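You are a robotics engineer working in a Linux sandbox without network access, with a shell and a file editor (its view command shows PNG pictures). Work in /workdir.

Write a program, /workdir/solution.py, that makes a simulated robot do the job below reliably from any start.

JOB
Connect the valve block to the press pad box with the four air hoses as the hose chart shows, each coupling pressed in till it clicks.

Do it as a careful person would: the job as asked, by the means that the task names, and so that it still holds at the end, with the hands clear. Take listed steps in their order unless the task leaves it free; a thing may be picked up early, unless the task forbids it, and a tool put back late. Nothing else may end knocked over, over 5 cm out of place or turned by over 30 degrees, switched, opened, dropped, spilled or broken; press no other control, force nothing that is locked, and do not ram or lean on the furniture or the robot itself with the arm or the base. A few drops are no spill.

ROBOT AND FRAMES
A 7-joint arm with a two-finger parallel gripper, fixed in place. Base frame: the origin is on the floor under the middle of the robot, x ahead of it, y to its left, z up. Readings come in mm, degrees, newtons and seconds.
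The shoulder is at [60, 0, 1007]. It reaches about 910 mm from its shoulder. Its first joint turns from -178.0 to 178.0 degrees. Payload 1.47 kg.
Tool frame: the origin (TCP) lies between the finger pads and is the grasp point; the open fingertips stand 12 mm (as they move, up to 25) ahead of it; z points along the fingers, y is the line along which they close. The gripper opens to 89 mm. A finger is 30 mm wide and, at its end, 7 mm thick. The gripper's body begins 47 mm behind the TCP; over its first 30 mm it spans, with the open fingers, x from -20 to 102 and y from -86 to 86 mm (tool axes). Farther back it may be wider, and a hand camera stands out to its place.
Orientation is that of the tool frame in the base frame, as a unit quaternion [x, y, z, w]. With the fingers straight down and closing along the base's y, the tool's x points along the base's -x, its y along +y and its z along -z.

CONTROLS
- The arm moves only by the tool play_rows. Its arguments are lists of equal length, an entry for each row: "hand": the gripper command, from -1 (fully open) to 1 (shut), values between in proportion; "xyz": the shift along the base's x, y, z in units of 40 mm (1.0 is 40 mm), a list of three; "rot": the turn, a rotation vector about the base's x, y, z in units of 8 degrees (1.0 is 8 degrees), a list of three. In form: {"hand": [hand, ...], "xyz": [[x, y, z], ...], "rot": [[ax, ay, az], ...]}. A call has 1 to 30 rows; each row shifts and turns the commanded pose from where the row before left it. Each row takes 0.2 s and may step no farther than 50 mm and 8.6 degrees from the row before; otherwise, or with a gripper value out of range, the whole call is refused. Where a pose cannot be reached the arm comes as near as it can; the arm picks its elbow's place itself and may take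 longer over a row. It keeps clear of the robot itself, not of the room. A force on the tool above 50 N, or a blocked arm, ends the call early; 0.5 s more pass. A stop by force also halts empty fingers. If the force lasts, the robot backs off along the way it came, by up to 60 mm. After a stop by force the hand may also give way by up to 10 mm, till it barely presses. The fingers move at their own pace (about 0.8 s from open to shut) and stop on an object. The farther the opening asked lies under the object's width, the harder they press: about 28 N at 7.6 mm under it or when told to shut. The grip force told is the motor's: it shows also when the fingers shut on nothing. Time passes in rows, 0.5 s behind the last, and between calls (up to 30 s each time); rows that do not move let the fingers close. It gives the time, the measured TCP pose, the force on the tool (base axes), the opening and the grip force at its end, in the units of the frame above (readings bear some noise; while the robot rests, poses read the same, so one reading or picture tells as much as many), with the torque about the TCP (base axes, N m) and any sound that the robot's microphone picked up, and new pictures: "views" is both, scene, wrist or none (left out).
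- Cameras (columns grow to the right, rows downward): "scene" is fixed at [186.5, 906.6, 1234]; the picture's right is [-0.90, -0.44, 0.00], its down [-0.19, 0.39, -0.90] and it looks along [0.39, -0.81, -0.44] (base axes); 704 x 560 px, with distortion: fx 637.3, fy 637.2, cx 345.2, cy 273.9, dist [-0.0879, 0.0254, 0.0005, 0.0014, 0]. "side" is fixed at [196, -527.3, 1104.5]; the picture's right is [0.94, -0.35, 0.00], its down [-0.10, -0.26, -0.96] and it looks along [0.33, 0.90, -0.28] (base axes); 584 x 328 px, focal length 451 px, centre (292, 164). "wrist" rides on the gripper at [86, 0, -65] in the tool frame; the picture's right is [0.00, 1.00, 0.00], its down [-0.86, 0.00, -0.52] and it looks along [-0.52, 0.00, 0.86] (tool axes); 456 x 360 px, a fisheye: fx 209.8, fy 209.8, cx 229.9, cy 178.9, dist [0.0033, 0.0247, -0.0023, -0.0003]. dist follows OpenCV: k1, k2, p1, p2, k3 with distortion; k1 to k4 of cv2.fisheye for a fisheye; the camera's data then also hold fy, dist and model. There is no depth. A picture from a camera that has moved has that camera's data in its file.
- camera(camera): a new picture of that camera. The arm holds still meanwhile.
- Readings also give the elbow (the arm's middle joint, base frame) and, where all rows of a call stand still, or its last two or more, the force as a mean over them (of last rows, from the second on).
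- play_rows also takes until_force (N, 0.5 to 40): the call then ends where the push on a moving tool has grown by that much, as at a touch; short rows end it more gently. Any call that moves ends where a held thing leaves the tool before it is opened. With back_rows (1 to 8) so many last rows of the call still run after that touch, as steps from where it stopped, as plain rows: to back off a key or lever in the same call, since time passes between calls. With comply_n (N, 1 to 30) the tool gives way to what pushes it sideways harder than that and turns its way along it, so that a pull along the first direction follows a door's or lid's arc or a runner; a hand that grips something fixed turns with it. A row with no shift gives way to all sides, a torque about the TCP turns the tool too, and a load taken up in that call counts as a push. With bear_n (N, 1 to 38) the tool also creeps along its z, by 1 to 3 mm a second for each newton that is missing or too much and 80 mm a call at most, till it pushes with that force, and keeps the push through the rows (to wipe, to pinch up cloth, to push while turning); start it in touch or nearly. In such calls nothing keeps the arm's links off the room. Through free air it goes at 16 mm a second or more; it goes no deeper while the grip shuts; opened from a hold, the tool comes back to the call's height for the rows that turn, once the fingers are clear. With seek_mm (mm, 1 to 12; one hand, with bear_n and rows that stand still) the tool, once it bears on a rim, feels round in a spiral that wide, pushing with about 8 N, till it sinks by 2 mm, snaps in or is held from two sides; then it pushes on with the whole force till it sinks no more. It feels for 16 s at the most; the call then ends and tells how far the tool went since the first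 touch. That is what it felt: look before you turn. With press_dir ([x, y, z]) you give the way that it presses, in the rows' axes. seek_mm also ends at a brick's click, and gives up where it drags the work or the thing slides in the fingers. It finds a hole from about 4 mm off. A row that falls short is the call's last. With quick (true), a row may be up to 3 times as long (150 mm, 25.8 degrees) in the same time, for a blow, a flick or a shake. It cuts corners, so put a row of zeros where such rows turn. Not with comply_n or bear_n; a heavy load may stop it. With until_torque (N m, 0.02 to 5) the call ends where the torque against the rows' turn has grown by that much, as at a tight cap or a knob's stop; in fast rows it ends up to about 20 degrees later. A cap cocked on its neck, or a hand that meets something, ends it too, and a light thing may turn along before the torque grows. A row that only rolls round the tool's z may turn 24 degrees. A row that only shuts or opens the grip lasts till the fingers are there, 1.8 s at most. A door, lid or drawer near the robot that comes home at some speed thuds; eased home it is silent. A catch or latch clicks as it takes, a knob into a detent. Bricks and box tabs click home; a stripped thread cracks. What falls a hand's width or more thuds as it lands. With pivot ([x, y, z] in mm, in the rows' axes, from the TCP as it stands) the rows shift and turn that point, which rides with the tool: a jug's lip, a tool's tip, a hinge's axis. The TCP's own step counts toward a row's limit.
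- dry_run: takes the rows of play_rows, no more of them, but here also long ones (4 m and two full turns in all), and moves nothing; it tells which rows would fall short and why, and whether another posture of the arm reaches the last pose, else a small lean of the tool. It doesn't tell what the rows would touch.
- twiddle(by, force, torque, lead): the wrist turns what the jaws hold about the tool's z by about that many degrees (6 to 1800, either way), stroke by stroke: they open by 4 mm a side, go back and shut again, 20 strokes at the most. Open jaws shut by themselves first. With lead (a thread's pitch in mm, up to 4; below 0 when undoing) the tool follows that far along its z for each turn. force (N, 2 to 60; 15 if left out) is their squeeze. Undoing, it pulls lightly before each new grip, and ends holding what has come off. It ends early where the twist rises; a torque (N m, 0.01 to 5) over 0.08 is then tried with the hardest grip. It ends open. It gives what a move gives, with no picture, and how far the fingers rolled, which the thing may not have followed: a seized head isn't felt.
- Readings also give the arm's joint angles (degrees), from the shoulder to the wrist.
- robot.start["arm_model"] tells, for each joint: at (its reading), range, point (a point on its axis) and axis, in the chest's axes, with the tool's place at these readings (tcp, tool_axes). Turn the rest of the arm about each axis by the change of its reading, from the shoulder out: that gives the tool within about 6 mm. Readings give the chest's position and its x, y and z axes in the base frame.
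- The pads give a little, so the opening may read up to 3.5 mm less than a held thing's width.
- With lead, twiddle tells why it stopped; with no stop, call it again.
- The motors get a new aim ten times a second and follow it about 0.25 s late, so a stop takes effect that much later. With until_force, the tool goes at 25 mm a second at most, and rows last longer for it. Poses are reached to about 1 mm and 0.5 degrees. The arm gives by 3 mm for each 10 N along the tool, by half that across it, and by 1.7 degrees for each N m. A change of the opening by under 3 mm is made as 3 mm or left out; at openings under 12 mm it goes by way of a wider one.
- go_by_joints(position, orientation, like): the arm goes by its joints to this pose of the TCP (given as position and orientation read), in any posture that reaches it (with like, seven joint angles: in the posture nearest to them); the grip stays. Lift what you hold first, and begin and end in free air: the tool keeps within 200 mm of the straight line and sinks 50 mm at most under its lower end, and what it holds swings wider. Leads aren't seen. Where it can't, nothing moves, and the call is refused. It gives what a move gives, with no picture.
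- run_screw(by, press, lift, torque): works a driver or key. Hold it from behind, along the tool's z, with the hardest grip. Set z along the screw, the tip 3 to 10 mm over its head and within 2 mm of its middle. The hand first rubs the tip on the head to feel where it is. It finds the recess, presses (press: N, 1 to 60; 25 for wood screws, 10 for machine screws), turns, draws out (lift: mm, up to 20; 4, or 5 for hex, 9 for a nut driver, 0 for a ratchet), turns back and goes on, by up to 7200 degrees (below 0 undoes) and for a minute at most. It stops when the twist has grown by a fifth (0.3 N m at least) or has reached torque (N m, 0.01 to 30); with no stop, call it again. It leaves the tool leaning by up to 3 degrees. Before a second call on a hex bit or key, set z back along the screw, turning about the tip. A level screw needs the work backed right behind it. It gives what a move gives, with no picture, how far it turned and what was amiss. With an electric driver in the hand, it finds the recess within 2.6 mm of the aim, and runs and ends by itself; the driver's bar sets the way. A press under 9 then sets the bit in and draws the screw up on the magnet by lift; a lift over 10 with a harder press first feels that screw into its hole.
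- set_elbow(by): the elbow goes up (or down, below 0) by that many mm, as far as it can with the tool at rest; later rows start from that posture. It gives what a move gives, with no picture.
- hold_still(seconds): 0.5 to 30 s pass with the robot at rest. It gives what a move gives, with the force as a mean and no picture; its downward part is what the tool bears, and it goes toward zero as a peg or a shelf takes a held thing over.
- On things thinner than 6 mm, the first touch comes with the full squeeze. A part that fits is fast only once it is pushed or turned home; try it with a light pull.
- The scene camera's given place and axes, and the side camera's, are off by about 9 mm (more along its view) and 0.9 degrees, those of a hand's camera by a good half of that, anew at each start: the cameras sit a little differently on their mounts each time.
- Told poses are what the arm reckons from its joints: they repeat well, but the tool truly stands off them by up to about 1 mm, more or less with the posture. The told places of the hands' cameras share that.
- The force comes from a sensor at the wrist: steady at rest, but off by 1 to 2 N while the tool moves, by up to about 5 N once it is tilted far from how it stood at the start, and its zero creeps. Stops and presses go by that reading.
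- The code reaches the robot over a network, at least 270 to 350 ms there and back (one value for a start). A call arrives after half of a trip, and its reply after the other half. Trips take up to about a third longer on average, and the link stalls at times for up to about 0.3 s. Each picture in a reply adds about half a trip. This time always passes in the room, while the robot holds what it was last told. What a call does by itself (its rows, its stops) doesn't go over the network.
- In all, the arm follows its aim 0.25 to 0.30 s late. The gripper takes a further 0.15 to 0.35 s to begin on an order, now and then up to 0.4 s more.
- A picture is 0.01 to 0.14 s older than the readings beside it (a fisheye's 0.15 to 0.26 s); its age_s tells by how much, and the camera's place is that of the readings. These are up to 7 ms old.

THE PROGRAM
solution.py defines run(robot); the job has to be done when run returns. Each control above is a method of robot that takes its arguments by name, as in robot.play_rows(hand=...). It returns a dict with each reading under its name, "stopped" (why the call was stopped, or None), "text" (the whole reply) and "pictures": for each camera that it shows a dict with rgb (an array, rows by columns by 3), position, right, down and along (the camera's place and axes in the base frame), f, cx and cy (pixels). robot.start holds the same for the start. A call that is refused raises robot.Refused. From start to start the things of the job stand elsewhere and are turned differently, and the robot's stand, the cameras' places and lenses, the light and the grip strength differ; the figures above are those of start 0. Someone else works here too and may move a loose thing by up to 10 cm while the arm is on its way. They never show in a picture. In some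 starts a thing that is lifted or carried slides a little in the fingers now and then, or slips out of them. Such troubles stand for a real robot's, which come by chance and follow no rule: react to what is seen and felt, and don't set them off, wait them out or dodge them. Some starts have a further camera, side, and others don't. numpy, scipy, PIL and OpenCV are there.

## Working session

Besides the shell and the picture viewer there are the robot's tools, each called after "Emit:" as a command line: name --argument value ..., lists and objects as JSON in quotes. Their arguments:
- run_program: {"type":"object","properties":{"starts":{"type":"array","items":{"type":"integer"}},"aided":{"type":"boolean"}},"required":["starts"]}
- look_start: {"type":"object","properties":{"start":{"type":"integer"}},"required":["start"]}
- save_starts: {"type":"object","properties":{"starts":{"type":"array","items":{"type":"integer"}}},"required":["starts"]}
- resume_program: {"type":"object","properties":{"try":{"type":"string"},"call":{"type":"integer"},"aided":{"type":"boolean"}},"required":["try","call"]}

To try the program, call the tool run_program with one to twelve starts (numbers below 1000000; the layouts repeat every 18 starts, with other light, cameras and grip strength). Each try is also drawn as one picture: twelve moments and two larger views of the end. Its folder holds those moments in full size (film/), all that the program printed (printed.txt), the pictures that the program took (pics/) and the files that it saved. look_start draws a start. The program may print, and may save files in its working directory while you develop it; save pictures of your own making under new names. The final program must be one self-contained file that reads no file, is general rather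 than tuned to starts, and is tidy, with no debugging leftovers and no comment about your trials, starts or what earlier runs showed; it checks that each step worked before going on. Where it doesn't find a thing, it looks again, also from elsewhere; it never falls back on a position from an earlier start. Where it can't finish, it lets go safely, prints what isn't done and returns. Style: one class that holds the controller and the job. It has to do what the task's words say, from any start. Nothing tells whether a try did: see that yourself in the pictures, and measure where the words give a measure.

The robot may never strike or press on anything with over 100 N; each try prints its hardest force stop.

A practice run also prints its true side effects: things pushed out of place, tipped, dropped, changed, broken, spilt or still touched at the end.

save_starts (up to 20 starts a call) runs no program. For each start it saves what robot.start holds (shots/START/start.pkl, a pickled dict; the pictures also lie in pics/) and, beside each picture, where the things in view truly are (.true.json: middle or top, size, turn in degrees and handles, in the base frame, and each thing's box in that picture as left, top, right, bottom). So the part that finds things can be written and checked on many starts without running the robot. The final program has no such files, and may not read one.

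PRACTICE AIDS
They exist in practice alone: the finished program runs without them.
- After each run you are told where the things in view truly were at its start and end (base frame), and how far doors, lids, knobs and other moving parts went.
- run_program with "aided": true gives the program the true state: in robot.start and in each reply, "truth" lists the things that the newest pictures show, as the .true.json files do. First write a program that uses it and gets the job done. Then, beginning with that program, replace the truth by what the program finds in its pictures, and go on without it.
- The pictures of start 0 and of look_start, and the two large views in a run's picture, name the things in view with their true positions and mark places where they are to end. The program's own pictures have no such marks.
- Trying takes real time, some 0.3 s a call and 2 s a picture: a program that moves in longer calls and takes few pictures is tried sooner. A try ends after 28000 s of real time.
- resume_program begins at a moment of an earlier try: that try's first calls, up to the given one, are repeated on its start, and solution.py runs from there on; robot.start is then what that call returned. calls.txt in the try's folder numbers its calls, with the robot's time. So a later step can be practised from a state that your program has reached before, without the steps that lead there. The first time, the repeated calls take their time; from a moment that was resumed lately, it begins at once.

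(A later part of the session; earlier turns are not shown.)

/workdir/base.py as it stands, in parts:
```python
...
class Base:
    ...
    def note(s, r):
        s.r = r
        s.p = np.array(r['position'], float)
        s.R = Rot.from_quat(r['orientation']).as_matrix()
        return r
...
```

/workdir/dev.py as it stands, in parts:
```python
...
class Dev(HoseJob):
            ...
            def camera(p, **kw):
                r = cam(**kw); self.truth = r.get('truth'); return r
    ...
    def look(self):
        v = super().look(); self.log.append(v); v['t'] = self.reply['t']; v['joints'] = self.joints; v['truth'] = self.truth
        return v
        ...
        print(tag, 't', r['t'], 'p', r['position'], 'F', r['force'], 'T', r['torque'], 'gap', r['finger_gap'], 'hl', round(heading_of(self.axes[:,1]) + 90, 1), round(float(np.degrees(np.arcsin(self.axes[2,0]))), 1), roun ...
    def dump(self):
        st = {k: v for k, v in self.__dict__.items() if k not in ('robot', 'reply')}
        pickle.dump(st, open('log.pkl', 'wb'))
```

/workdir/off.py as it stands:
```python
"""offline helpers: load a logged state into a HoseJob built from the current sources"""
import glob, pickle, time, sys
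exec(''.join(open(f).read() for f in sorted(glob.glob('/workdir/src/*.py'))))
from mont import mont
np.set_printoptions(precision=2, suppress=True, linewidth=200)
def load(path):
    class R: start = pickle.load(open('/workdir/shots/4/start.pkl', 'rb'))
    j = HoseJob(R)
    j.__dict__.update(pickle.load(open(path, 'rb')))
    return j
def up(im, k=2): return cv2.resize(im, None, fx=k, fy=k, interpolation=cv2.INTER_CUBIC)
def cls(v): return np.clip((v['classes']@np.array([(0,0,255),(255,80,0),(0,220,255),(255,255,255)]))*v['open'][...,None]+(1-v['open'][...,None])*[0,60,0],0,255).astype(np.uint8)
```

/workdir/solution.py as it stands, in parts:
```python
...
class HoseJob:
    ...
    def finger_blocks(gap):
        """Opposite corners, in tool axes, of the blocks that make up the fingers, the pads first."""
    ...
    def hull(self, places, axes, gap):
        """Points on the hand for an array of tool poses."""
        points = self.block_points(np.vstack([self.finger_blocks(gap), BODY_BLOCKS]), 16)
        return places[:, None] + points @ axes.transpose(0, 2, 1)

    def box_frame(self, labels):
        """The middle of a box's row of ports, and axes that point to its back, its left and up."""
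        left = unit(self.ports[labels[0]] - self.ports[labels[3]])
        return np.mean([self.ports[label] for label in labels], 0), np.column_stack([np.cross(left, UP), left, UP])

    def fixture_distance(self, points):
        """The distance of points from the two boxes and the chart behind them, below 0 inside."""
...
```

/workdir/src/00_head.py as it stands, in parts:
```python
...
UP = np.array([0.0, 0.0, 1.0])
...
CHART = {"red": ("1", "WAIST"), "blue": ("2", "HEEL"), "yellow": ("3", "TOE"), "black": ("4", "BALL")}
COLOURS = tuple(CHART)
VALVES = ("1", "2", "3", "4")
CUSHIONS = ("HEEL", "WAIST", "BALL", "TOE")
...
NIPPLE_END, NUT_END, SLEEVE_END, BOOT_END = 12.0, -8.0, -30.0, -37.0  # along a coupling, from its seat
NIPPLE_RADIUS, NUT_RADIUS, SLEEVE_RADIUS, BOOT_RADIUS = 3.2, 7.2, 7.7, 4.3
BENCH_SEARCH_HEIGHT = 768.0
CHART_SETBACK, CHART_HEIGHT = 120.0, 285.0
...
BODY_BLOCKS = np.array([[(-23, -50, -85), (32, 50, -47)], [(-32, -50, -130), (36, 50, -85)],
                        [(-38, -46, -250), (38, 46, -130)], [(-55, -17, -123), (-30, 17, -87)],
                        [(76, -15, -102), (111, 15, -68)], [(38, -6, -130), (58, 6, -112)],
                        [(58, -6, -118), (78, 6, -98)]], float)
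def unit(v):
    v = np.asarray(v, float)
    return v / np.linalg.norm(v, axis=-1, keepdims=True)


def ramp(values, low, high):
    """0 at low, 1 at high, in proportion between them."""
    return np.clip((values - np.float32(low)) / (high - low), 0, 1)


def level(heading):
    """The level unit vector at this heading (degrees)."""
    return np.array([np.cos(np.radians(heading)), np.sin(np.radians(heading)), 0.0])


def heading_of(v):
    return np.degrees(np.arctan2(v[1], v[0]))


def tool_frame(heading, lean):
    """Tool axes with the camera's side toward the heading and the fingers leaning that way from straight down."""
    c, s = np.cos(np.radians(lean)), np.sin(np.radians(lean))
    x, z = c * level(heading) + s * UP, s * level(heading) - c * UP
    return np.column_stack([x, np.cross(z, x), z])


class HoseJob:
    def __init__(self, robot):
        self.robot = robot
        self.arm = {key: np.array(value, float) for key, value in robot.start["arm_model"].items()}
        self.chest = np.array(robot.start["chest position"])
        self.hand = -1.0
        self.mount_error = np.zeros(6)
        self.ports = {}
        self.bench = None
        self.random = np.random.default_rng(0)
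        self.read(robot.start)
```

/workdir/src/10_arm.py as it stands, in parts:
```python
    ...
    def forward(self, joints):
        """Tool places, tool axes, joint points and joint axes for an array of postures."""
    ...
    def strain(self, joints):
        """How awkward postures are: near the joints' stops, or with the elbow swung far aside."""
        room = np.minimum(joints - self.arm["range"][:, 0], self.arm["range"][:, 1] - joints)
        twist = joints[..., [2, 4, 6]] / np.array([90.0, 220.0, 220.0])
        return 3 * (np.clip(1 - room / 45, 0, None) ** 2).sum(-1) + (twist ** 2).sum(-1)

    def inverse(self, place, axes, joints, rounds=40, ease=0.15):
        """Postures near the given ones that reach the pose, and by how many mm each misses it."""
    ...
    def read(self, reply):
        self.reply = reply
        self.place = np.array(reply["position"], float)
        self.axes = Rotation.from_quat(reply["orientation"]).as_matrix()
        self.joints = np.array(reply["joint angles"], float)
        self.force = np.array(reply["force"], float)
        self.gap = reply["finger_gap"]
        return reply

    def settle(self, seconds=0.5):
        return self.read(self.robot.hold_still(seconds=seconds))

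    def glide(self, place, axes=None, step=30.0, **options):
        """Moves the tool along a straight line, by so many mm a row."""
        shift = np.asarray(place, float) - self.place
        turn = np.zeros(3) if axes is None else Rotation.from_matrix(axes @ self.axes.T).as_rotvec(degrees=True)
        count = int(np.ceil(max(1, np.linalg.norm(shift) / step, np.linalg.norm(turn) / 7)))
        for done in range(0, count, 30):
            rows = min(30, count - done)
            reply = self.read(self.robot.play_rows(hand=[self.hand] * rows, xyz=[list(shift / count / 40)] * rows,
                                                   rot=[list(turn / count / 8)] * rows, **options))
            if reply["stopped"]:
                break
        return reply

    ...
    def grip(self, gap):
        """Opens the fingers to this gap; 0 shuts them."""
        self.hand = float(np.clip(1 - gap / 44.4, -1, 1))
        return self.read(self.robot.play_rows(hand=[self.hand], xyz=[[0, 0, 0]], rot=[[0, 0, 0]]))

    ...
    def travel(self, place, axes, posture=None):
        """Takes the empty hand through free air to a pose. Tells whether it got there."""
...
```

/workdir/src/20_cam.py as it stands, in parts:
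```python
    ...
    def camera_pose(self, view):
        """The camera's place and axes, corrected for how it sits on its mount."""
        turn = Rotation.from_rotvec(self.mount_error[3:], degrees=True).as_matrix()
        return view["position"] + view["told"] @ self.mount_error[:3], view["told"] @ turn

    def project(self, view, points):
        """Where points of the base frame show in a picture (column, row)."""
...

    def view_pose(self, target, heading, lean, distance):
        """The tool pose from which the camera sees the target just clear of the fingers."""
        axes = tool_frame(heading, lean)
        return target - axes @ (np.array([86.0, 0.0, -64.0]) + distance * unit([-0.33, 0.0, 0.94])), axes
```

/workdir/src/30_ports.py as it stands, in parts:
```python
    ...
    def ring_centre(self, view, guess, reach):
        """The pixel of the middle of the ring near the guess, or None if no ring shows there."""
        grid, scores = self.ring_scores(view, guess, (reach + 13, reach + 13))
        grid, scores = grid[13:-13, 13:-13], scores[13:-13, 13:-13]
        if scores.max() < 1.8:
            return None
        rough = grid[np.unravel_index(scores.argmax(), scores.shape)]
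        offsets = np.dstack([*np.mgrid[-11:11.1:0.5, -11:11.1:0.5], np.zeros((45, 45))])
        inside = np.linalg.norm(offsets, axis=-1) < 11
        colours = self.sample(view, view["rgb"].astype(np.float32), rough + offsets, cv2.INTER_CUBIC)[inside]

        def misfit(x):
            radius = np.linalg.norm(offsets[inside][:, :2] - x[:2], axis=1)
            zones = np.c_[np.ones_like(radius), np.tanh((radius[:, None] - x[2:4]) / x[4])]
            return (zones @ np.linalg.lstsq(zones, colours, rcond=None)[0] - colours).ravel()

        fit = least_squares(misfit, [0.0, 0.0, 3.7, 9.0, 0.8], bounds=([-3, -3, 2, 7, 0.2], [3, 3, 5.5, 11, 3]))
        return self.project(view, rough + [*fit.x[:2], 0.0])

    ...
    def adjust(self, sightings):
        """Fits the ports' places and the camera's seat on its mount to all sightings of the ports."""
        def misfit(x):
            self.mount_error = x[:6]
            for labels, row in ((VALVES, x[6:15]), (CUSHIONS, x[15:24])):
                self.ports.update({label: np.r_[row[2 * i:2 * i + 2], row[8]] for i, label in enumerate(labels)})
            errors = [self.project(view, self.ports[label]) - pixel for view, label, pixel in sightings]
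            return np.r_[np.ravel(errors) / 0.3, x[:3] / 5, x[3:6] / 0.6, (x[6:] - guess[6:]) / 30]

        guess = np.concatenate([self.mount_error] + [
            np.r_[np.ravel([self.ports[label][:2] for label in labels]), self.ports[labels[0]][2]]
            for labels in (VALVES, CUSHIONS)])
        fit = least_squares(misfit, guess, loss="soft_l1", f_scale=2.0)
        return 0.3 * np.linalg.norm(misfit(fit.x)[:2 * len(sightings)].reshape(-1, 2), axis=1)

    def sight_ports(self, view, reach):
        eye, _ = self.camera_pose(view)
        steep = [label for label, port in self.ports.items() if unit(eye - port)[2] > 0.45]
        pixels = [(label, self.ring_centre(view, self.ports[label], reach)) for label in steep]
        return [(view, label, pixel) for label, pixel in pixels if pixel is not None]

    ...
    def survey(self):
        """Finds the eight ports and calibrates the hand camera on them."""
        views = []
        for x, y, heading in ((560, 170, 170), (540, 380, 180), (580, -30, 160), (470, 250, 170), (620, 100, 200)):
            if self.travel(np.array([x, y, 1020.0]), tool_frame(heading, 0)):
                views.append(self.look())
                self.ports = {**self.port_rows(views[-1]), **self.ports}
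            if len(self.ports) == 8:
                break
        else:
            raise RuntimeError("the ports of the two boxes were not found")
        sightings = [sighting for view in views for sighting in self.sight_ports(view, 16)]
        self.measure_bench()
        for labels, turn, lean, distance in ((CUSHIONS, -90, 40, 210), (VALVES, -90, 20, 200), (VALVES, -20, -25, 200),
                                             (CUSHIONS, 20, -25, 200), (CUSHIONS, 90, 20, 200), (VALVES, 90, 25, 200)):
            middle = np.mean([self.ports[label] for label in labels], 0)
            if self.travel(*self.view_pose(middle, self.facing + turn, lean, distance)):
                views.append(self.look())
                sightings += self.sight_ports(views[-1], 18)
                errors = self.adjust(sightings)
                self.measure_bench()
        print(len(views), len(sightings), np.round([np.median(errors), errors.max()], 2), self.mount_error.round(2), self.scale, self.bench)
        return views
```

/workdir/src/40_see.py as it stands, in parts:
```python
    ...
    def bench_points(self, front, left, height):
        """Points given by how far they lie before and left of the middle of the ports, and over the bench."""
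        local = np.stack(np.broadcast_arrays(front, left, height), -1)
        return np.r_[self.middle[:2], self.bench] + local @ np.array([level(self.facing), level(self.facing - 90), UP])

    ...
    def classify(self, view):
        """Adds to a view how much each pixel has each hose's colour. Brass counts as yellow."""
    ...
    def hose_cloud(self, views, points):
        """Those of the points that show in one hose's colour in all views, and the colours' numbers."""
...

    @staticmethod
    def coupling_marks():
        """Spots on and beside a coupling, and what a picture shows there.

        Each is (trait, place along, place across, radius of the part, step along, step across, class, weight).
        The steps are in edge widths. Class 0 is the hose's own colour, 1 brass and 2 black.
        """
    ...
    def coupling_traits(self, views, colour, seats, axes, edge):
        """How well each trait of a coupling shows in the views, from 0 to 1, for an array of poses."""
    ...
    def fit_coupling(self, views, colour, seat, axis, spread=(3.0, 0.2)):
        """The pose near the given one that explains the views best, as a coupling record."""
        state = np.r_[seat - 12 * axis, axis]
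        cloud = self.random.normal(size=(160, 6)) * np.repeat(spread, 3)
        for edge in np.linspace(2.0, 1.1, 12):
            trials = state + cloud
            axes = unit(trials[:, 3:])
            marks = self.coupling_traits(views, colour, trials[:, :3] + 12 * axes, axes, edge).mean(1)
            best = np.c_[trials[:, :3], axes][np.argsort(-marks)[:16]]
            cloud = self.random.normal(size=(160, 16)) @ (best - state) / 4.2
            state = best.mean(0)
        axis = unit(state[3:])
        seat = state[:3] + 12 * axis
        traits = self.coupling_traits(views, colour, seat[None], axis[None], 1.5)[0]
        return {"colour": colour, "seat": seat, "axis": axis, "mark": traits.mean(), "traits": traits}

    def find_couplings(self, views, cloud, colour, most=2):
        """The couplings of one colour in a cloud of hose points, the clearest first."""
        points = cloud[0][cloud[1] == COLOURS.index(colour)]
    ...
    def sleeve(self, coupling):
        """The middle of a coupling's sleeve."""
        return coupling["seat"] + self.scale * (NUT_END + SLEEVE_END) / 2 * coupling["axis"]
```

```bash
cd /workdir && python3 - <<'E'
import re
s=open('src/20_cam.py').read()
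a=s.index('    def view_pose')
s=s[:a]+'''    @staticmethod
    def view_place(target, axes, distance):
        """The tool's place from which the camera sees the target just clear of the fingers."""
        return target - axes @ (np.array([86.0, 0.0, -64.0]) + distance * unit([-0.31, 0.0, 0.95]))

'''
open('src/20_cam.py','w').write(s)
s=open('src/30_ports.py').read()
s=s.replace('''            middle = np.mean([self.ports[label] for label in labels], 0)
            if self.travel(*self.view_pose(middle, self.facing + turn, lean, distance)):''','''            axes = tool_frame(self.facing + turn, lean)
            if self.travel(self.view_place(self.box_frame(labels)[0], axes, distance), axes):''')
s=s.replace("                errors = self.adjust(sightings)","                self.adjust(sightings)")
s=re.sub(r"        print\(len\(views\).*\n        return views\n","",s)
s=s.replace('''        fit = least_squares(misfit, guess, loss="soft_l1", f_scale=2.0)
        return 0.3 * np.linalg.norm(misfit(fit.x)[:2 * len(sightings)].reshape(-1, 2), axis=1)
''','''        misfit(least_squares(misfit, guess, loss="soft_l1", f_scale=2.0).x)
''')
s=s.replace('''"""The pixel of the middle of the ring near the guess, or None if no ring shows there."""''','''"""The middle of the ring near the guess, at its height, or None if no ring shows there."""''')
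s=s.replace("        return self.project(view, rough + [*fit.x[:2], 0.0])","        return rough + [*fit.x[:2], 0.0]")
s=s.replace('''        pixels = [(label, self.ring_centre(view, self.ports[label], reach)) for label in steep]
        return [(view, label, pixel) for label, pixel in pixels if pixel is not None]''','''        rings = [(label, self.ring_centre(view, self.ports[label], reach)) for label in steep]
        return [(view, label, self.project(view, ring)) for label, ring in rings if ring is not None]''')
open('src/30_ports.py','w').write(s)
s=open('src/10_arm.py').read()
s=s.replace('''        self.gap = reply["finger_gap"]
''','''        self.gap = reply["finger_gap"]
        self.clicked |= any(sound in str(reply.get("heard")) for sound in ("snap", "click"))
''')
s=s.replace('''    def glide(self''','''    def play(self, shifts, turns=None, **options):
        """Plays rows given as shifts in mm and turns in degrees."""
        shifts = np.array(shifts, float)
        turns = np.zeros_like(shifts) if turns is None else np.array(turns)
        return self.read(self.robot.play_rows(hand=[self.hand] * len(shifts), xyz=(shifts / 40).tolist(),
                                              rot=(turns / 8).tolist(), **options))

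    def glide(self''')
s=s.replace('''            reply = self.read(self.robot.play_rows(hand=[self.hand] * rows, xyz=[list(shift / count / 40)] * rows,
                                                   rot=[list(turn / count / 8)] * rows, **options))
''','''            reply = self.play([shift / count] * rows, [turn / count] * rows, **options)
''')
s=s.replace('''self.read(self.robot.play_rows(hand=[self.hand], xyz=[[0, 0, 0]], rot=[[0, 0, 0]]))''','''self.play(np.zeros((2, 3)))''')
open('src/10_arm.py','w').write(s)
s=open('src/00_head.py').read()
s=s.replace('''        self.bench = None
''','''        self.bench = None
        self.grey = np.full(3, 140, np.float32)
        self.seated = {}
        self.clicked = False
''')
open('src/00_head.py','w').write(s)
E
cat > src/50_pick.py <<'E'
    # ------------------------------------------------------------------ grasps

    @staticmethod
    def block_distance(points, blocks):
        """The distance of points from the nearest of some blocks, below 0 inside."""
        out = np.maximum(blocks.min(1) - points[..., None, :], points[..., None, :] - blocks.max(1))
        return (np.linalg.norm(np.maximum(out, 0), axis=-1) + np.minimum(out.max(-1), 0)).min(-1)

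    @staticmethod
    def hold_of(pitch, bite):
        """A coupling's seat and axis in tool axes, where the pads reach past its axis by the bite."""
        c, s = np.cos(np.radians(pitch)), np.sin(np.radians(pitch))
        axis, far = np.array([c, 0, s]), np.array([-s, 0, c]) * np.sign(c)
        return (16 * abs(c) + 25 * s + SEAT_LEAD) * axis + (16 * s + 25 * abs(c) - bite) * far, axis

    @staticmethod
    def hand_pose(hold, seat, axis, way):
        """The tool pose that has a held coupling at this seat and axis, with the fingers pointing about this way."""
        frames = []
        for first, second in ((axis, way), (hold[1], UP)):
            across = unit(np.cross(first, second))
            frames.append(np.column_stack([first, across, np.cross(first, across)]))
        axes = frames[0] @ frames[1].T
        return seat - axes @ hold[0], axes

    def hand_room(self, place, axes, gap):
        """How much room the hand has to spare from the bench, the boxes and the couplings that are plugged in."""
        points = self.hull(place[None], axes[None], gap)[0]
        body = (points - place) @ axes[:, 2] < -46
        room = min((self.fixture_distance(points) - 1 - 5 * body).min(), (points[:, 2] - self.bench - 8 * body).min())
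        for label in self.seated:
            post = (self.ports[label] + np.outer([8, 19, 30], UP) - place) @ axes
            room = min(room, self.block_distance(post, np.vstack([self.finger_blocks(gap), BODY_BLOCKS])).min() - 10)
        return room

    def plan_grasp(self, coupling, clutter, near=None):
        """The cheapest way to take a coupling so that it can be plugged in, or None."""
        seat, axis = coupling["seat"], coupling["axis"]
        clutter = clutter[np.linalg.norm(clutter - seat, axis=1) < 220]
        clutter = np.unique(np.round(clutter / 8), axis=0) * 8
        clutter = clutter[np.linalg.norm(clutter - self.sleeve(coupling), axis=1) > 35]
        down = -UP if abs(axis[2]) < 0.9 else -level(self.facing)
        grasps = []
        for (pitch, cost), roll in itertools.product(PITCHES, (0, -8, 8, *range(15, 360, 15))):
            way = Rotation.from_rotvec(roll * axis, degrees=True).apply(down)
            for bite in (11, 8.5, 6.7, 5.2, 4):
                hold = self.hold_of(pitch, bite)
                place, axes = self.hand_pose(hold, seat, axis, way)
                if axes[2, 2] > -0.15 or near is not None and Rotation.from_matrix(axes @ near.T).magnitude() > 0.6:
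                    break
                if self.hand_room(place, axes, 21) > 0.5:
                    inside = self.block_distance((clutter - place) @ axes, np.vstack([self.finger_blocks(28), BODY_BLOCKS]))
                    grasps.append({"hold": hold, "place": place, "axes": axes, "pitch": pitch, "roll": roll, "bite": bite,
                                   "cost": cost + 0.12 * max(8.5 - bite, 0) ** 2 + 0.03 * (inside < 4).sum() + 1.5 * (1 + axes[2, 2])})
                    break
        best = None
        for grasp in sorted(grasps, key=lambda grasp: grasp["cost"])[:30]:
            if best is not None and grasp["cost"] + 0.3 > best["cost"]:
                break
            if near is None:
                postures = self.postures(grasp["place"], grasp["axes"])
            else:
                postures, miss = self.inverse(grasp["place"], grasp["axes"], self.joints, 20, 0.02)
                postures = postures[miss < 1]
            for posture in postures[:3]:
                _, miss = self.inverse(grasp["place"] - 90 * grasp["axes"][:, 2], grasp["axes"], posture, 12, 0)
                cost = grasp["cost"] + 0.6 * self.strain(posture)
                if miss[0] < 1 and (best is None or cost < best["cost"]):
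                    best = dict(grasp, posture=posture, cost=cost)
        return best

    def plan_opening(self, grasp, clutter):
        """The opening, and the shift across the coupling, with which the fingers meet the least on their way in."""
        local = (clutter - grasp["place"]) @ grasp["axes"]
        options = []
        for gap in (20, 24, 28):
            play = gap / 2 - self.scale * SLEEVE_RADIUS
            for shift in np.linspace(-play, play, 9):
                depth = -self.block_distance(local - [0, shift, 0], self.finger_blocks(gap)[:4])
                caught = (np.abs(local - [0, shift, 8]) < [16, gap / 2, 17]).all(1)
                room = self.hand_room(grasp["place"] + grasp["axes"] @ [0, shift, -1], grasp["axes"], gap)
                cost = ramp(depth, -1.5, 1.5).sum() + 2 * caught.sum() + 200 * max(-room, 0)
                options.append((cost / 30 + 0.06 * max(5 - play + abs(shift), 0) ** 2, gap, shift))
        return min(options)

    def come_down(self, place, axes, posture):
        """Takes the hand to a low pose by way of one above it."""
        for height in (250, 200, 150, 100):
            above = np.r_[place[:2], max(place[2], self.bench + height)]
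            joints, miss = self.inverse(above, axes, posture, 20, 0.03)
            if miss[0] < 1 and self.strain(joints[0]) < self.strain(posture) + 1.5 and self.travel(above, axes, joints):
                self.glide(place, axes)
                return np.linalg.norm(self.place - place) < 10
        return False

    def inspect(self, coupling, grasp):
        """Looks at a coupling from close by. Gives its pose anew, and points of what lies round it."""
        axes = grasp["axes"]
        places = []
        for side in (-55, 55, 0):
            for distance in range(165, 300, 20):
                place = self.view_place(self.sleeve(coupling), axes, distance) + side * axes[:, 1]
                if self.hand_room(place, axes, 36) > 15:
                    places.append(place)
                    break
        if len(places) < 2 or not self.come_down(places[0], axes, grasp["posture"]):
            return None, None
        views = []
        for place in places:
            self.glide(place, axes)
            views.append(self.classify(self.look()))
        coupling = self.fit_coupling(views, coupling["colour"], coupling["seat"], coupling["axis"], (2.0, 0.12))
        outline = coupling["seat"] + np.outer(np.linspace(NIPPLE_END, BOOT_END - 14, 32) * self.scale, coupling["axis"])
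        radii = np.interp(np.linspace(NIPPLE_END, BOOT_END - 14, 32), [SLEEVE_END - 1, SLEEVE_END + 3, -3, 1],
                          [BOOT_RADIUS, SLEEVE_RADIUS, SLEEVE_RADIUS, NIPPLE_RADIUS]) * self.scale + 1.5
        for view in views:
            sizes = radii * view["f"] / np.linalg.norm(outline - self.camera_pose(view)[0], axis=1)
            for pixel, size in zip(self.project(view, outline), sizes):
                cv2.circle(view["open"], np.round(pixel * 4).astype(int).tolist(), int(size * 4), 0, -1, shift=2)
        grid = self.sleeve(coupling) + np.mgrid[-50:51:2, -50:51:2, -50:51:2].reshape(3, -1).T
        return coupling, self.hose_cloud(views, grid[grid[:, 2] > self.bench + 2.5])[0]

    def pick(self, coupling, grasp, cloud):
        """Takes a coupling up. Gives how it lies in the hand, or None."""
        self.grip(36)
        coupling, clutter = self.inspect(coupling, grasp)
        if coupling is None or coupling["mark"] < 0.55:
            self.note("not there", coupling and coupling["mark"])
            return None
        grasp = self.plan_grasp(coupling, cloud[0], near=self.axes)
        if grasp is None:
            self.note("no grasp")
            return None
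        cost, gap, shift = self.plan_opening(grasp, clutter)
        self.note("pick", coupling["colour"], round(coupling["mark"], 2), coupling["seat"] - UP * self.bench, coupling["axis"],
                  grasp["pitch"], grasp["roll"], grasp["bite"], round(grasp["cost"], 1), round(cost, 1), gap, round(shift, 1))
        axes = grasp["axes"]
        place = grasp["place"] + shift * axes[:, 1]
        self.hand = 1 - gap / 44.4
        self.glide(place - 70 * axes[:, 2], axes)
        self.glide(place - 28 * axes[:, 2], axes, step=15)
        self.settle()
        reply = self.glide(place, axes, step=4, until_force=6)
        self.settle()
        short = (place - self.place) @ axes[:, 2]
        self.note("down", (place - self.place) @ axes, reply["stopped"])
        if short > 2.5:
            self.play(np.outer([2, -4, 5, -6, 6, -6, 3, 0], axes[:, 1]), bear_n=5)
            self.note("wiggled", (place - self.place) @ axes, self.force)
            self.play([-3 * axes[:, 2]])
        self.hand = 1.0
        self.play([-shift / 2 * axes[:, 1]] * 2)
        self.grip(0)
        self.note("gap", self.gap, self.force)
        hold = (coupling["seat"] - self.place) @ self.axes * [1, 0, 1], unit(coupling["axis"] @ self.axes * [1, 0, 1])
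        if abs(self.gap - 2 * self.scale * SLEEVE_RADIUS) > 2.5:
            self.grip(28)
            return None
        self.glide(self.place - 30 * axes[:, 2] + 20 * UP, step=10)
        return hold

E
cat > src/60_plug.py <<'E'
    # ------------------------------------------------------------------ plugging in

    def way_in(self, label):
        """The level direction in which the hand comes at a port."""
        back = heading_of(self.box_frame(VALVES if label in VALVES else CUSHIONS)[1][:, 0])
        return level(back + np.clip((heading_of(self.ports[label]) - back) / 2, -15, 15))

    def load(self, force, zero):
        """Shifts the commanded pose by what the arm's joints give between the force felt and the one wanted."""
        at, _, points, pivots = self.forward(self.joints[None])
        levers = np.cross(pivots[0], at - points[0])
        give = JOINT_GIVE * levers @ (self.force - zero - force)
        self.play([give @ levers, np.zeros(3)], [np.degrees(give @ pivots[0]), np.zeros(3)])

    def carry(self, hold, label):
        """Takes the held coupling to before its port, pointing down."""
        way = self.way_in(label)
        place, axes = self.hand_pose(hold, self.ports[label] - 100 * way + 70 * UP, -UP, way)
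        front = (self.place - self.middle) @ level(self.facing)
        self.glide(np.r_[self.place[:2], max(self.place[2], self.bench + 120)], step=20)
        if front < 90:
            self.glide(self.place + (100 - front) * level(self.facing), step=20)
        postures = self.postures(*self.hand_pose(hold, self.ports[label], -UP, way))
        for posture in sorted(postures, key=lambda joints: self.strain(joints) + np.abs(joints - self.joints).sum() / 200):
            if self.travel(place, axes, posture):
                return True
        return False

    def plug(self, hold, label):
        """Presses the held coupling into its port. Tells whether it clicked."""
        way = self.way_in(label)
        for side in (25, -25):
            self.glide(*self.hand_pose(hold, self.ports[label] - 55 * way + side * np.cross(UP, way) + 35 * UP, -UP, way))
            ring = self.ring_centre(self.look(), self.ports[label], 15)
            if ring is not None:
                self.note("ring", ring - self.ports[label], self.gap)
                self.ports[label] = ring
                break
        port = self.ports[label]
        length = NIPPLE_END * self.scale
        self.glide(*self.hand_pose(hold, port - 25 * way + (length + 7) * UP, -UP, way), step=15)
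        self.glide(*self.hand_pose(hold, port + (length + 7) * UP, -UP, way), step=10)
        self.look()
        zero = self.force

        def show(tag):
            self.note(tag, self.place + self.axes @ hold[0] - port, self.force - zero, self.reply["torque"], self.gap,
                      self.reply.get("heard"), (self.reply["stopped"] or "")[:50])

        def height():
            return (self.place + self.axes @ hold[0] - port)[2]

        self.clicked = False
        self.glide(*self.hand_pose(hold, port + 3 * UP, -UP, way), step=2, until_force=3)
        show("touch")
        self.load(4 * UP, zero)
        show("load")
        if height() > length - 3:
            self.play(np.zeros((8, 3)), bear_n=8, seek_mm=5, press_dir=[0, 0, -1])
            show("seek")
        for force in (7, 10, 13, 16, 19, 22, 24, 26):
            if self.clicked or height() < -2:
                break
            self.load(force * UP, zero)
            show(force)
        for _ in range(3):
            self.load(0 * UP, zero)
            show("unload")
            if np.linalg.norm(self.force - zero) < 1.5:
                break
        self.look()
        self.grip(26)
        self.glide(self.place - 60 * self.axes[:, 2], step=15)
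        self.look()
        return self.clicked

E
cat > src/70_job.py <<'E'
    # ------------------------------------------------------------------ the job

    def scan(self):
        """Looks along the bench. Gives the views and the points of the hoses in them."""
        self.glide(np.r_[self.place[:2], max(self.place[2], self.bench + 170)])
        self.grip(89)
        axes = tool_frame(self.facing + 180, 22)
        spots = [self.bench_points(front, left, 250) for front, left in ((240, 250), (180, 85), (260, -85), (190, -250))]
        if np.linalg.norm(spots[-1] - self.place) < np.linalg.norm(spots[0] - self.place):
            spots.reverse()
        views = [self.classify(self.look()) for spot in spots if self.travel(spot, axes)]
        return views, self.hose_cloud(views, self.bench_points(*np.mgrid[-140:330:4, -520:520:4, 3:280:4]))

E
python3 - <<'E'
s=open('/workdir/src/00_head.py').read()
s=s.replace('''BENCH_SEARCH_HEIGHT''','''SEAT_LEAD = 3.5
JOINT_GIVE = 1.0e-6  # radians for each N mm
PITCHES = ((158, 0.0), (151, 0.3), (165, 0.5), (135, 0.8), (46, 1.2))
BENCH_SEARCH_HEIGHT''',1)
open('/workdir/src/00_head.py','w').write(s)
s=open('/workdir/src/40_see.py').read()
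s=s.replace('''        traits = self.coupling_traits(views, colour, seat[None], axis[None], 1.5)[0]
''','''        traits = self.coupling_traits(views, colour, seat[None], axis[None], 1.5)[0]
        if abs(state[2] - self.bench - SLEEVE_RADIUS) < spread[0] + 1 and abs(axis[2]) < spread[1]:
            axis = unit(axis * [1, 1, 0.3])
            seat = np.r_[state[:2], self.bench + self.scale * SLEEVE_RADIUS + 0.2] + 12 * axis
''')
open('/workdir/src/40_see.py','w').write(s)
s=open('/workdir/dev.py').read()
s=s.replace('''    def dump(self):
''','''    def note(self, *a):
        print('[%d|%d]' % (self.reply['t'], len(self.log)), *a)
    def dump(self):
        self.log = [{k: x for k, x in v.items() if k not in ('classes', 'open', 'slender')} for v in self.log]
''').replace("v['truth'] = self.truth","v['truth'] = self.truth; v['hold'] = getattr(self, 'held', None); v['tag'] = getattr(self, 'tag', ''); v['ports'] = dict(self.ports)")
open('/workdir/dev.py','w').write(s)
E
cat > exp.py <<'E'
def run(robot):
    j = Dev(robot)
    try:
        j.survey()
        for colour in ('yellow', 'black'):
            for end in (0, 1):
                j.tag = 'scan'
                views, cloud = j.scan()
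                robot.camera(camera='scene')
                F = [c for c in j.find_couplings(views, cloud, colour) if all(np.linalg.norm(c['seat'] - j.ports[l]) > 15 for l in j.seated)][:2 - end]
                F = [c for c in F if c['mark'] > 0.5]
                G = [(j.plan_grasp(c, cloud[0]), c) for c in F]
                j.note(colour, len(views), [(round(c['mark'], 2), g and round(g['cost'], 1)) for g, c in G])
                G = [(g, c) for g, c in G if g]
                if not G: break
                if len(G) == 2:
                    G.sort(key=lambda gc: gc[1]['seat'] @ np.cross(UP, F[0]['axis'] + F[1]['axis']))
                g, c = G[0]
                j.tag = 'inspect'
                hold = j.pick(c, g, cloud)
                if hold is None: break
                j.held = hold; j.tag = 'held'
                j.look()
                label = CHART[colour][end]
                if not j.carry(hold, label):
                    j.note('no carry'); return
                ok = j.plug(hold, label)
                j.note('plugged', ok)
                j.seated[label] = colour
                j.glide(j.place + 70 * level(j.facing))
        robot.camera(camera='scene')
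    finally:
        j.dump()
E
cat src/*.py dev.py exp.py > solution.py
cat > t6.py <<'E'
from off import *
for n in (0,3,8,10,14):
    j=load(f'data/a{n}.pkl')
    V=[j.classify(v) for v in j.log if v['gap']>80][-4:]
    cl=j.hose_cloud(V,j.bench_points(*np.mgrid[-125:330:4,-480:480:4,3:200:4]))
    for c in COLOURS:
        for f in j.find_couplings(V,cl,c)[:2]:
            t=time.time(); g=j.plan_grasp(f,cl[0])
            print(n,c,g and (g['pitch'],g['roll'],g['bite'],round(float(g['cost']),1),g['posture'].round().tolist()),round(time.time()-t,1))
E
python3 t6.py
```

```text
0 red (158, 0, 6.7, 0.9, [46.0, 44.0, 0.0, 86.0, -4.0, 71.0, -8.0]) 0.5
0 red (158, 0, 6.7, 0.6, [46.0, 45.0, 0.0, 85.0, -12.0, 70.0, -24.0]) 0.5
0 blue (158, 0, 8.5, 0.6, [6.0, 24.0, -0.0, 123.0, 28.0, 43.0, 49.0]) 0.5
0 blue (158, 0, 6.7, 0.9, [4.0, 18.0, -0.0, 132.0, 31.0, 42.0, 46.0]) 0.5
0 yellow (158, 0, 6.7, 0.6, [37.0, 45.0, 1.0, 87.0, -23.0, 59.0, -52.0]) 0.5
0 yellow (158, 0, 6.7, 0.6, [39.0, 39.0, 1.0, 97.0, -23.0, 57.0, -48.0]) 0.5
0 black (158, 0, 6.7, 1.1, [15.0, 31.0, -0.0, 114.0, 41.0, 35.0, 74.0]) 0.5
0 black (158, 0, 6.7, 1.0, [17.0, 28.0, -1.0, 118.0, 39.0, 32.0, 77.0]) 0.5
3 red (158, 0, 6.7, 0.9, [64.0, 41.0, 0.0, 93.0, -4.0, 69.0, -7.0]) 0.5
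3 red (158, 0, 6.7, 0.9, [61.0, 42.0, 0.0, 91.0, -8.0, 68.0, -16.0]) 0.5
3 blue (158, 0, 6.7, 0.6, [37.0, 17.0, -0.0, 136.0, 48.0, 28.0, 64.0]) 0.5
3 blue (158, 0, 6.7, 0.6, [44.0, 11.0, -3.0, 145.0, 54.0, 26.0, 62.0]) 0.5
3 yellow (165, 0, 6.7, 1.0, [55.0, 56.0, 1.0, 67.0, -14.0, 68.0, -45.0]) 0.5
3 yellow (158, 0, 6.7, 0.7, [61.0, 54.0, 0.0, 70.0, -17.0, 74.0, -37.0]) 0.5
3 black (158, 0, 6.7, 0.6, [26.0, 20.0, 0.0, 132.0, 49.0, 29.0, 65.0]) 0.4
3 black (158, 0, 6.7, 0.6, [28.0, 13.0, -2.0, 141.0, 46.0, 31.0, 56.0]) 0.4
8 red (158, 0, 6.7, 0.9, [30.0, 43.0, 0.0, 90.0, -18.0, 64.0, -35.0]) 0.4
8 red (158, 0, 6.7, 0.6, [33.0, 38.0, 0.0, 99.0, -18.0, 61.0, -33.0]) 0.4
8 blue (151, 0, 8.5, 0.6, [-7.0, 13.0, -1.0, 143.0, 63.0, 30.0, 50.0]) 0.4
8 blue (151, 0, 8.5, 0.6, [-12.0, 19.0, 1.0, 135.0, 57.0, 32.0, 54.0]) 0.4
8 yellow (165, 0, 6.7, 1.1, [24.0, 57.0, 1.0, 64.0, -13.0, 71.0, -39.0]) 0.5
8 yellow (158, 0, 6.7, 0.7, [31.0, 53.0, 0.0, 71.0, -13.0, 74.0, -29.0]) 0.4
8 black (158, 0, 6.7, 0.6, [7.0, 23.0, 1.0, 127.0, 46.0, 32.0, 64.0]) 0.4
8 black (158, 0, 6.7, 0.7, [6.0, 29.0, -0.0, 117.0, 44.0, 33.0, 72.0]) 0.4
10 red (158, 0, 6.7, 0.6, [29.0, 35.0, 1.0, 105.0, -25.0, 54.0, -45.0]) 0.4
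10 red (158, 0, 6.7, 0.7, [33.0, 28.0, 0.0, 116.0, -20.0, 53.0, -32.0]) 0.4
10 blue (158, 0, 6.7, 0.6, [2.0, 15.0, -1.0, 139.0, 48.0, 30.0, 57.0]) 0.4
10 blue (158, 0, 6.7, 0.6, [-1.0, 21.0, 0.0, 131.0, 44.0, 32.0, 62.0]) 0.4
10 yellow (158, 0, 6.7, 0.5, [26.0, 50.0, 1.0, 79.0, -21.0, 64.0, -48.0]) 0.4
10 yellow (158, 0, 6.7, 0.9, [27.0, 42.0, 0.0, 93.0, -19.0, 62.0, -38.0]) 0.4
10 black None 0.4
10 black (158, 0, 6.7, 0.7, [-17.0, 29.0, -0.0, 117.0, 37.0, 39.0, 62.0]) 0.4
14 red (158, 0, 6.7, 0.6, [24.0, 36.0, 1.0, 101.0, -22.0, 58.0, -40.0]) 0.4
14 red (158, 0, 6.7, 0.7, [23.0, 43.0, 0.0, 91.0, -22.0, 62.0, -44.0]) 0.4
14 blue (158, 0, 6.7, 0.6, [-14.0, 15.0, -1.0, 137.0, 44.0, 32.0, 59.0]) 0.5
14 blue (158, 0, 6.7, 0.6, [-16.0, 23.0, -0.0, 126.0, 39.0, 36.0, 61.0]) 0.5
14 yellow (158, 0, 6.7, 0.9, [12.0, 31.0, 1.0, 113.0, -35.0, 40.0, -66.0]) 0.4
14 yellow (158, 0, 6.7, 0.9, [12.0, 37.0, 1.0, 103.0, -33.0, 44.0, -70.0]) 0.4
14 black (158, 0, 6.7, 0.6, [-17.0, 30.0, -0.0, 113.0, 30.0, 48.0, 51.0]) 0.4
14 black None 0.4
```

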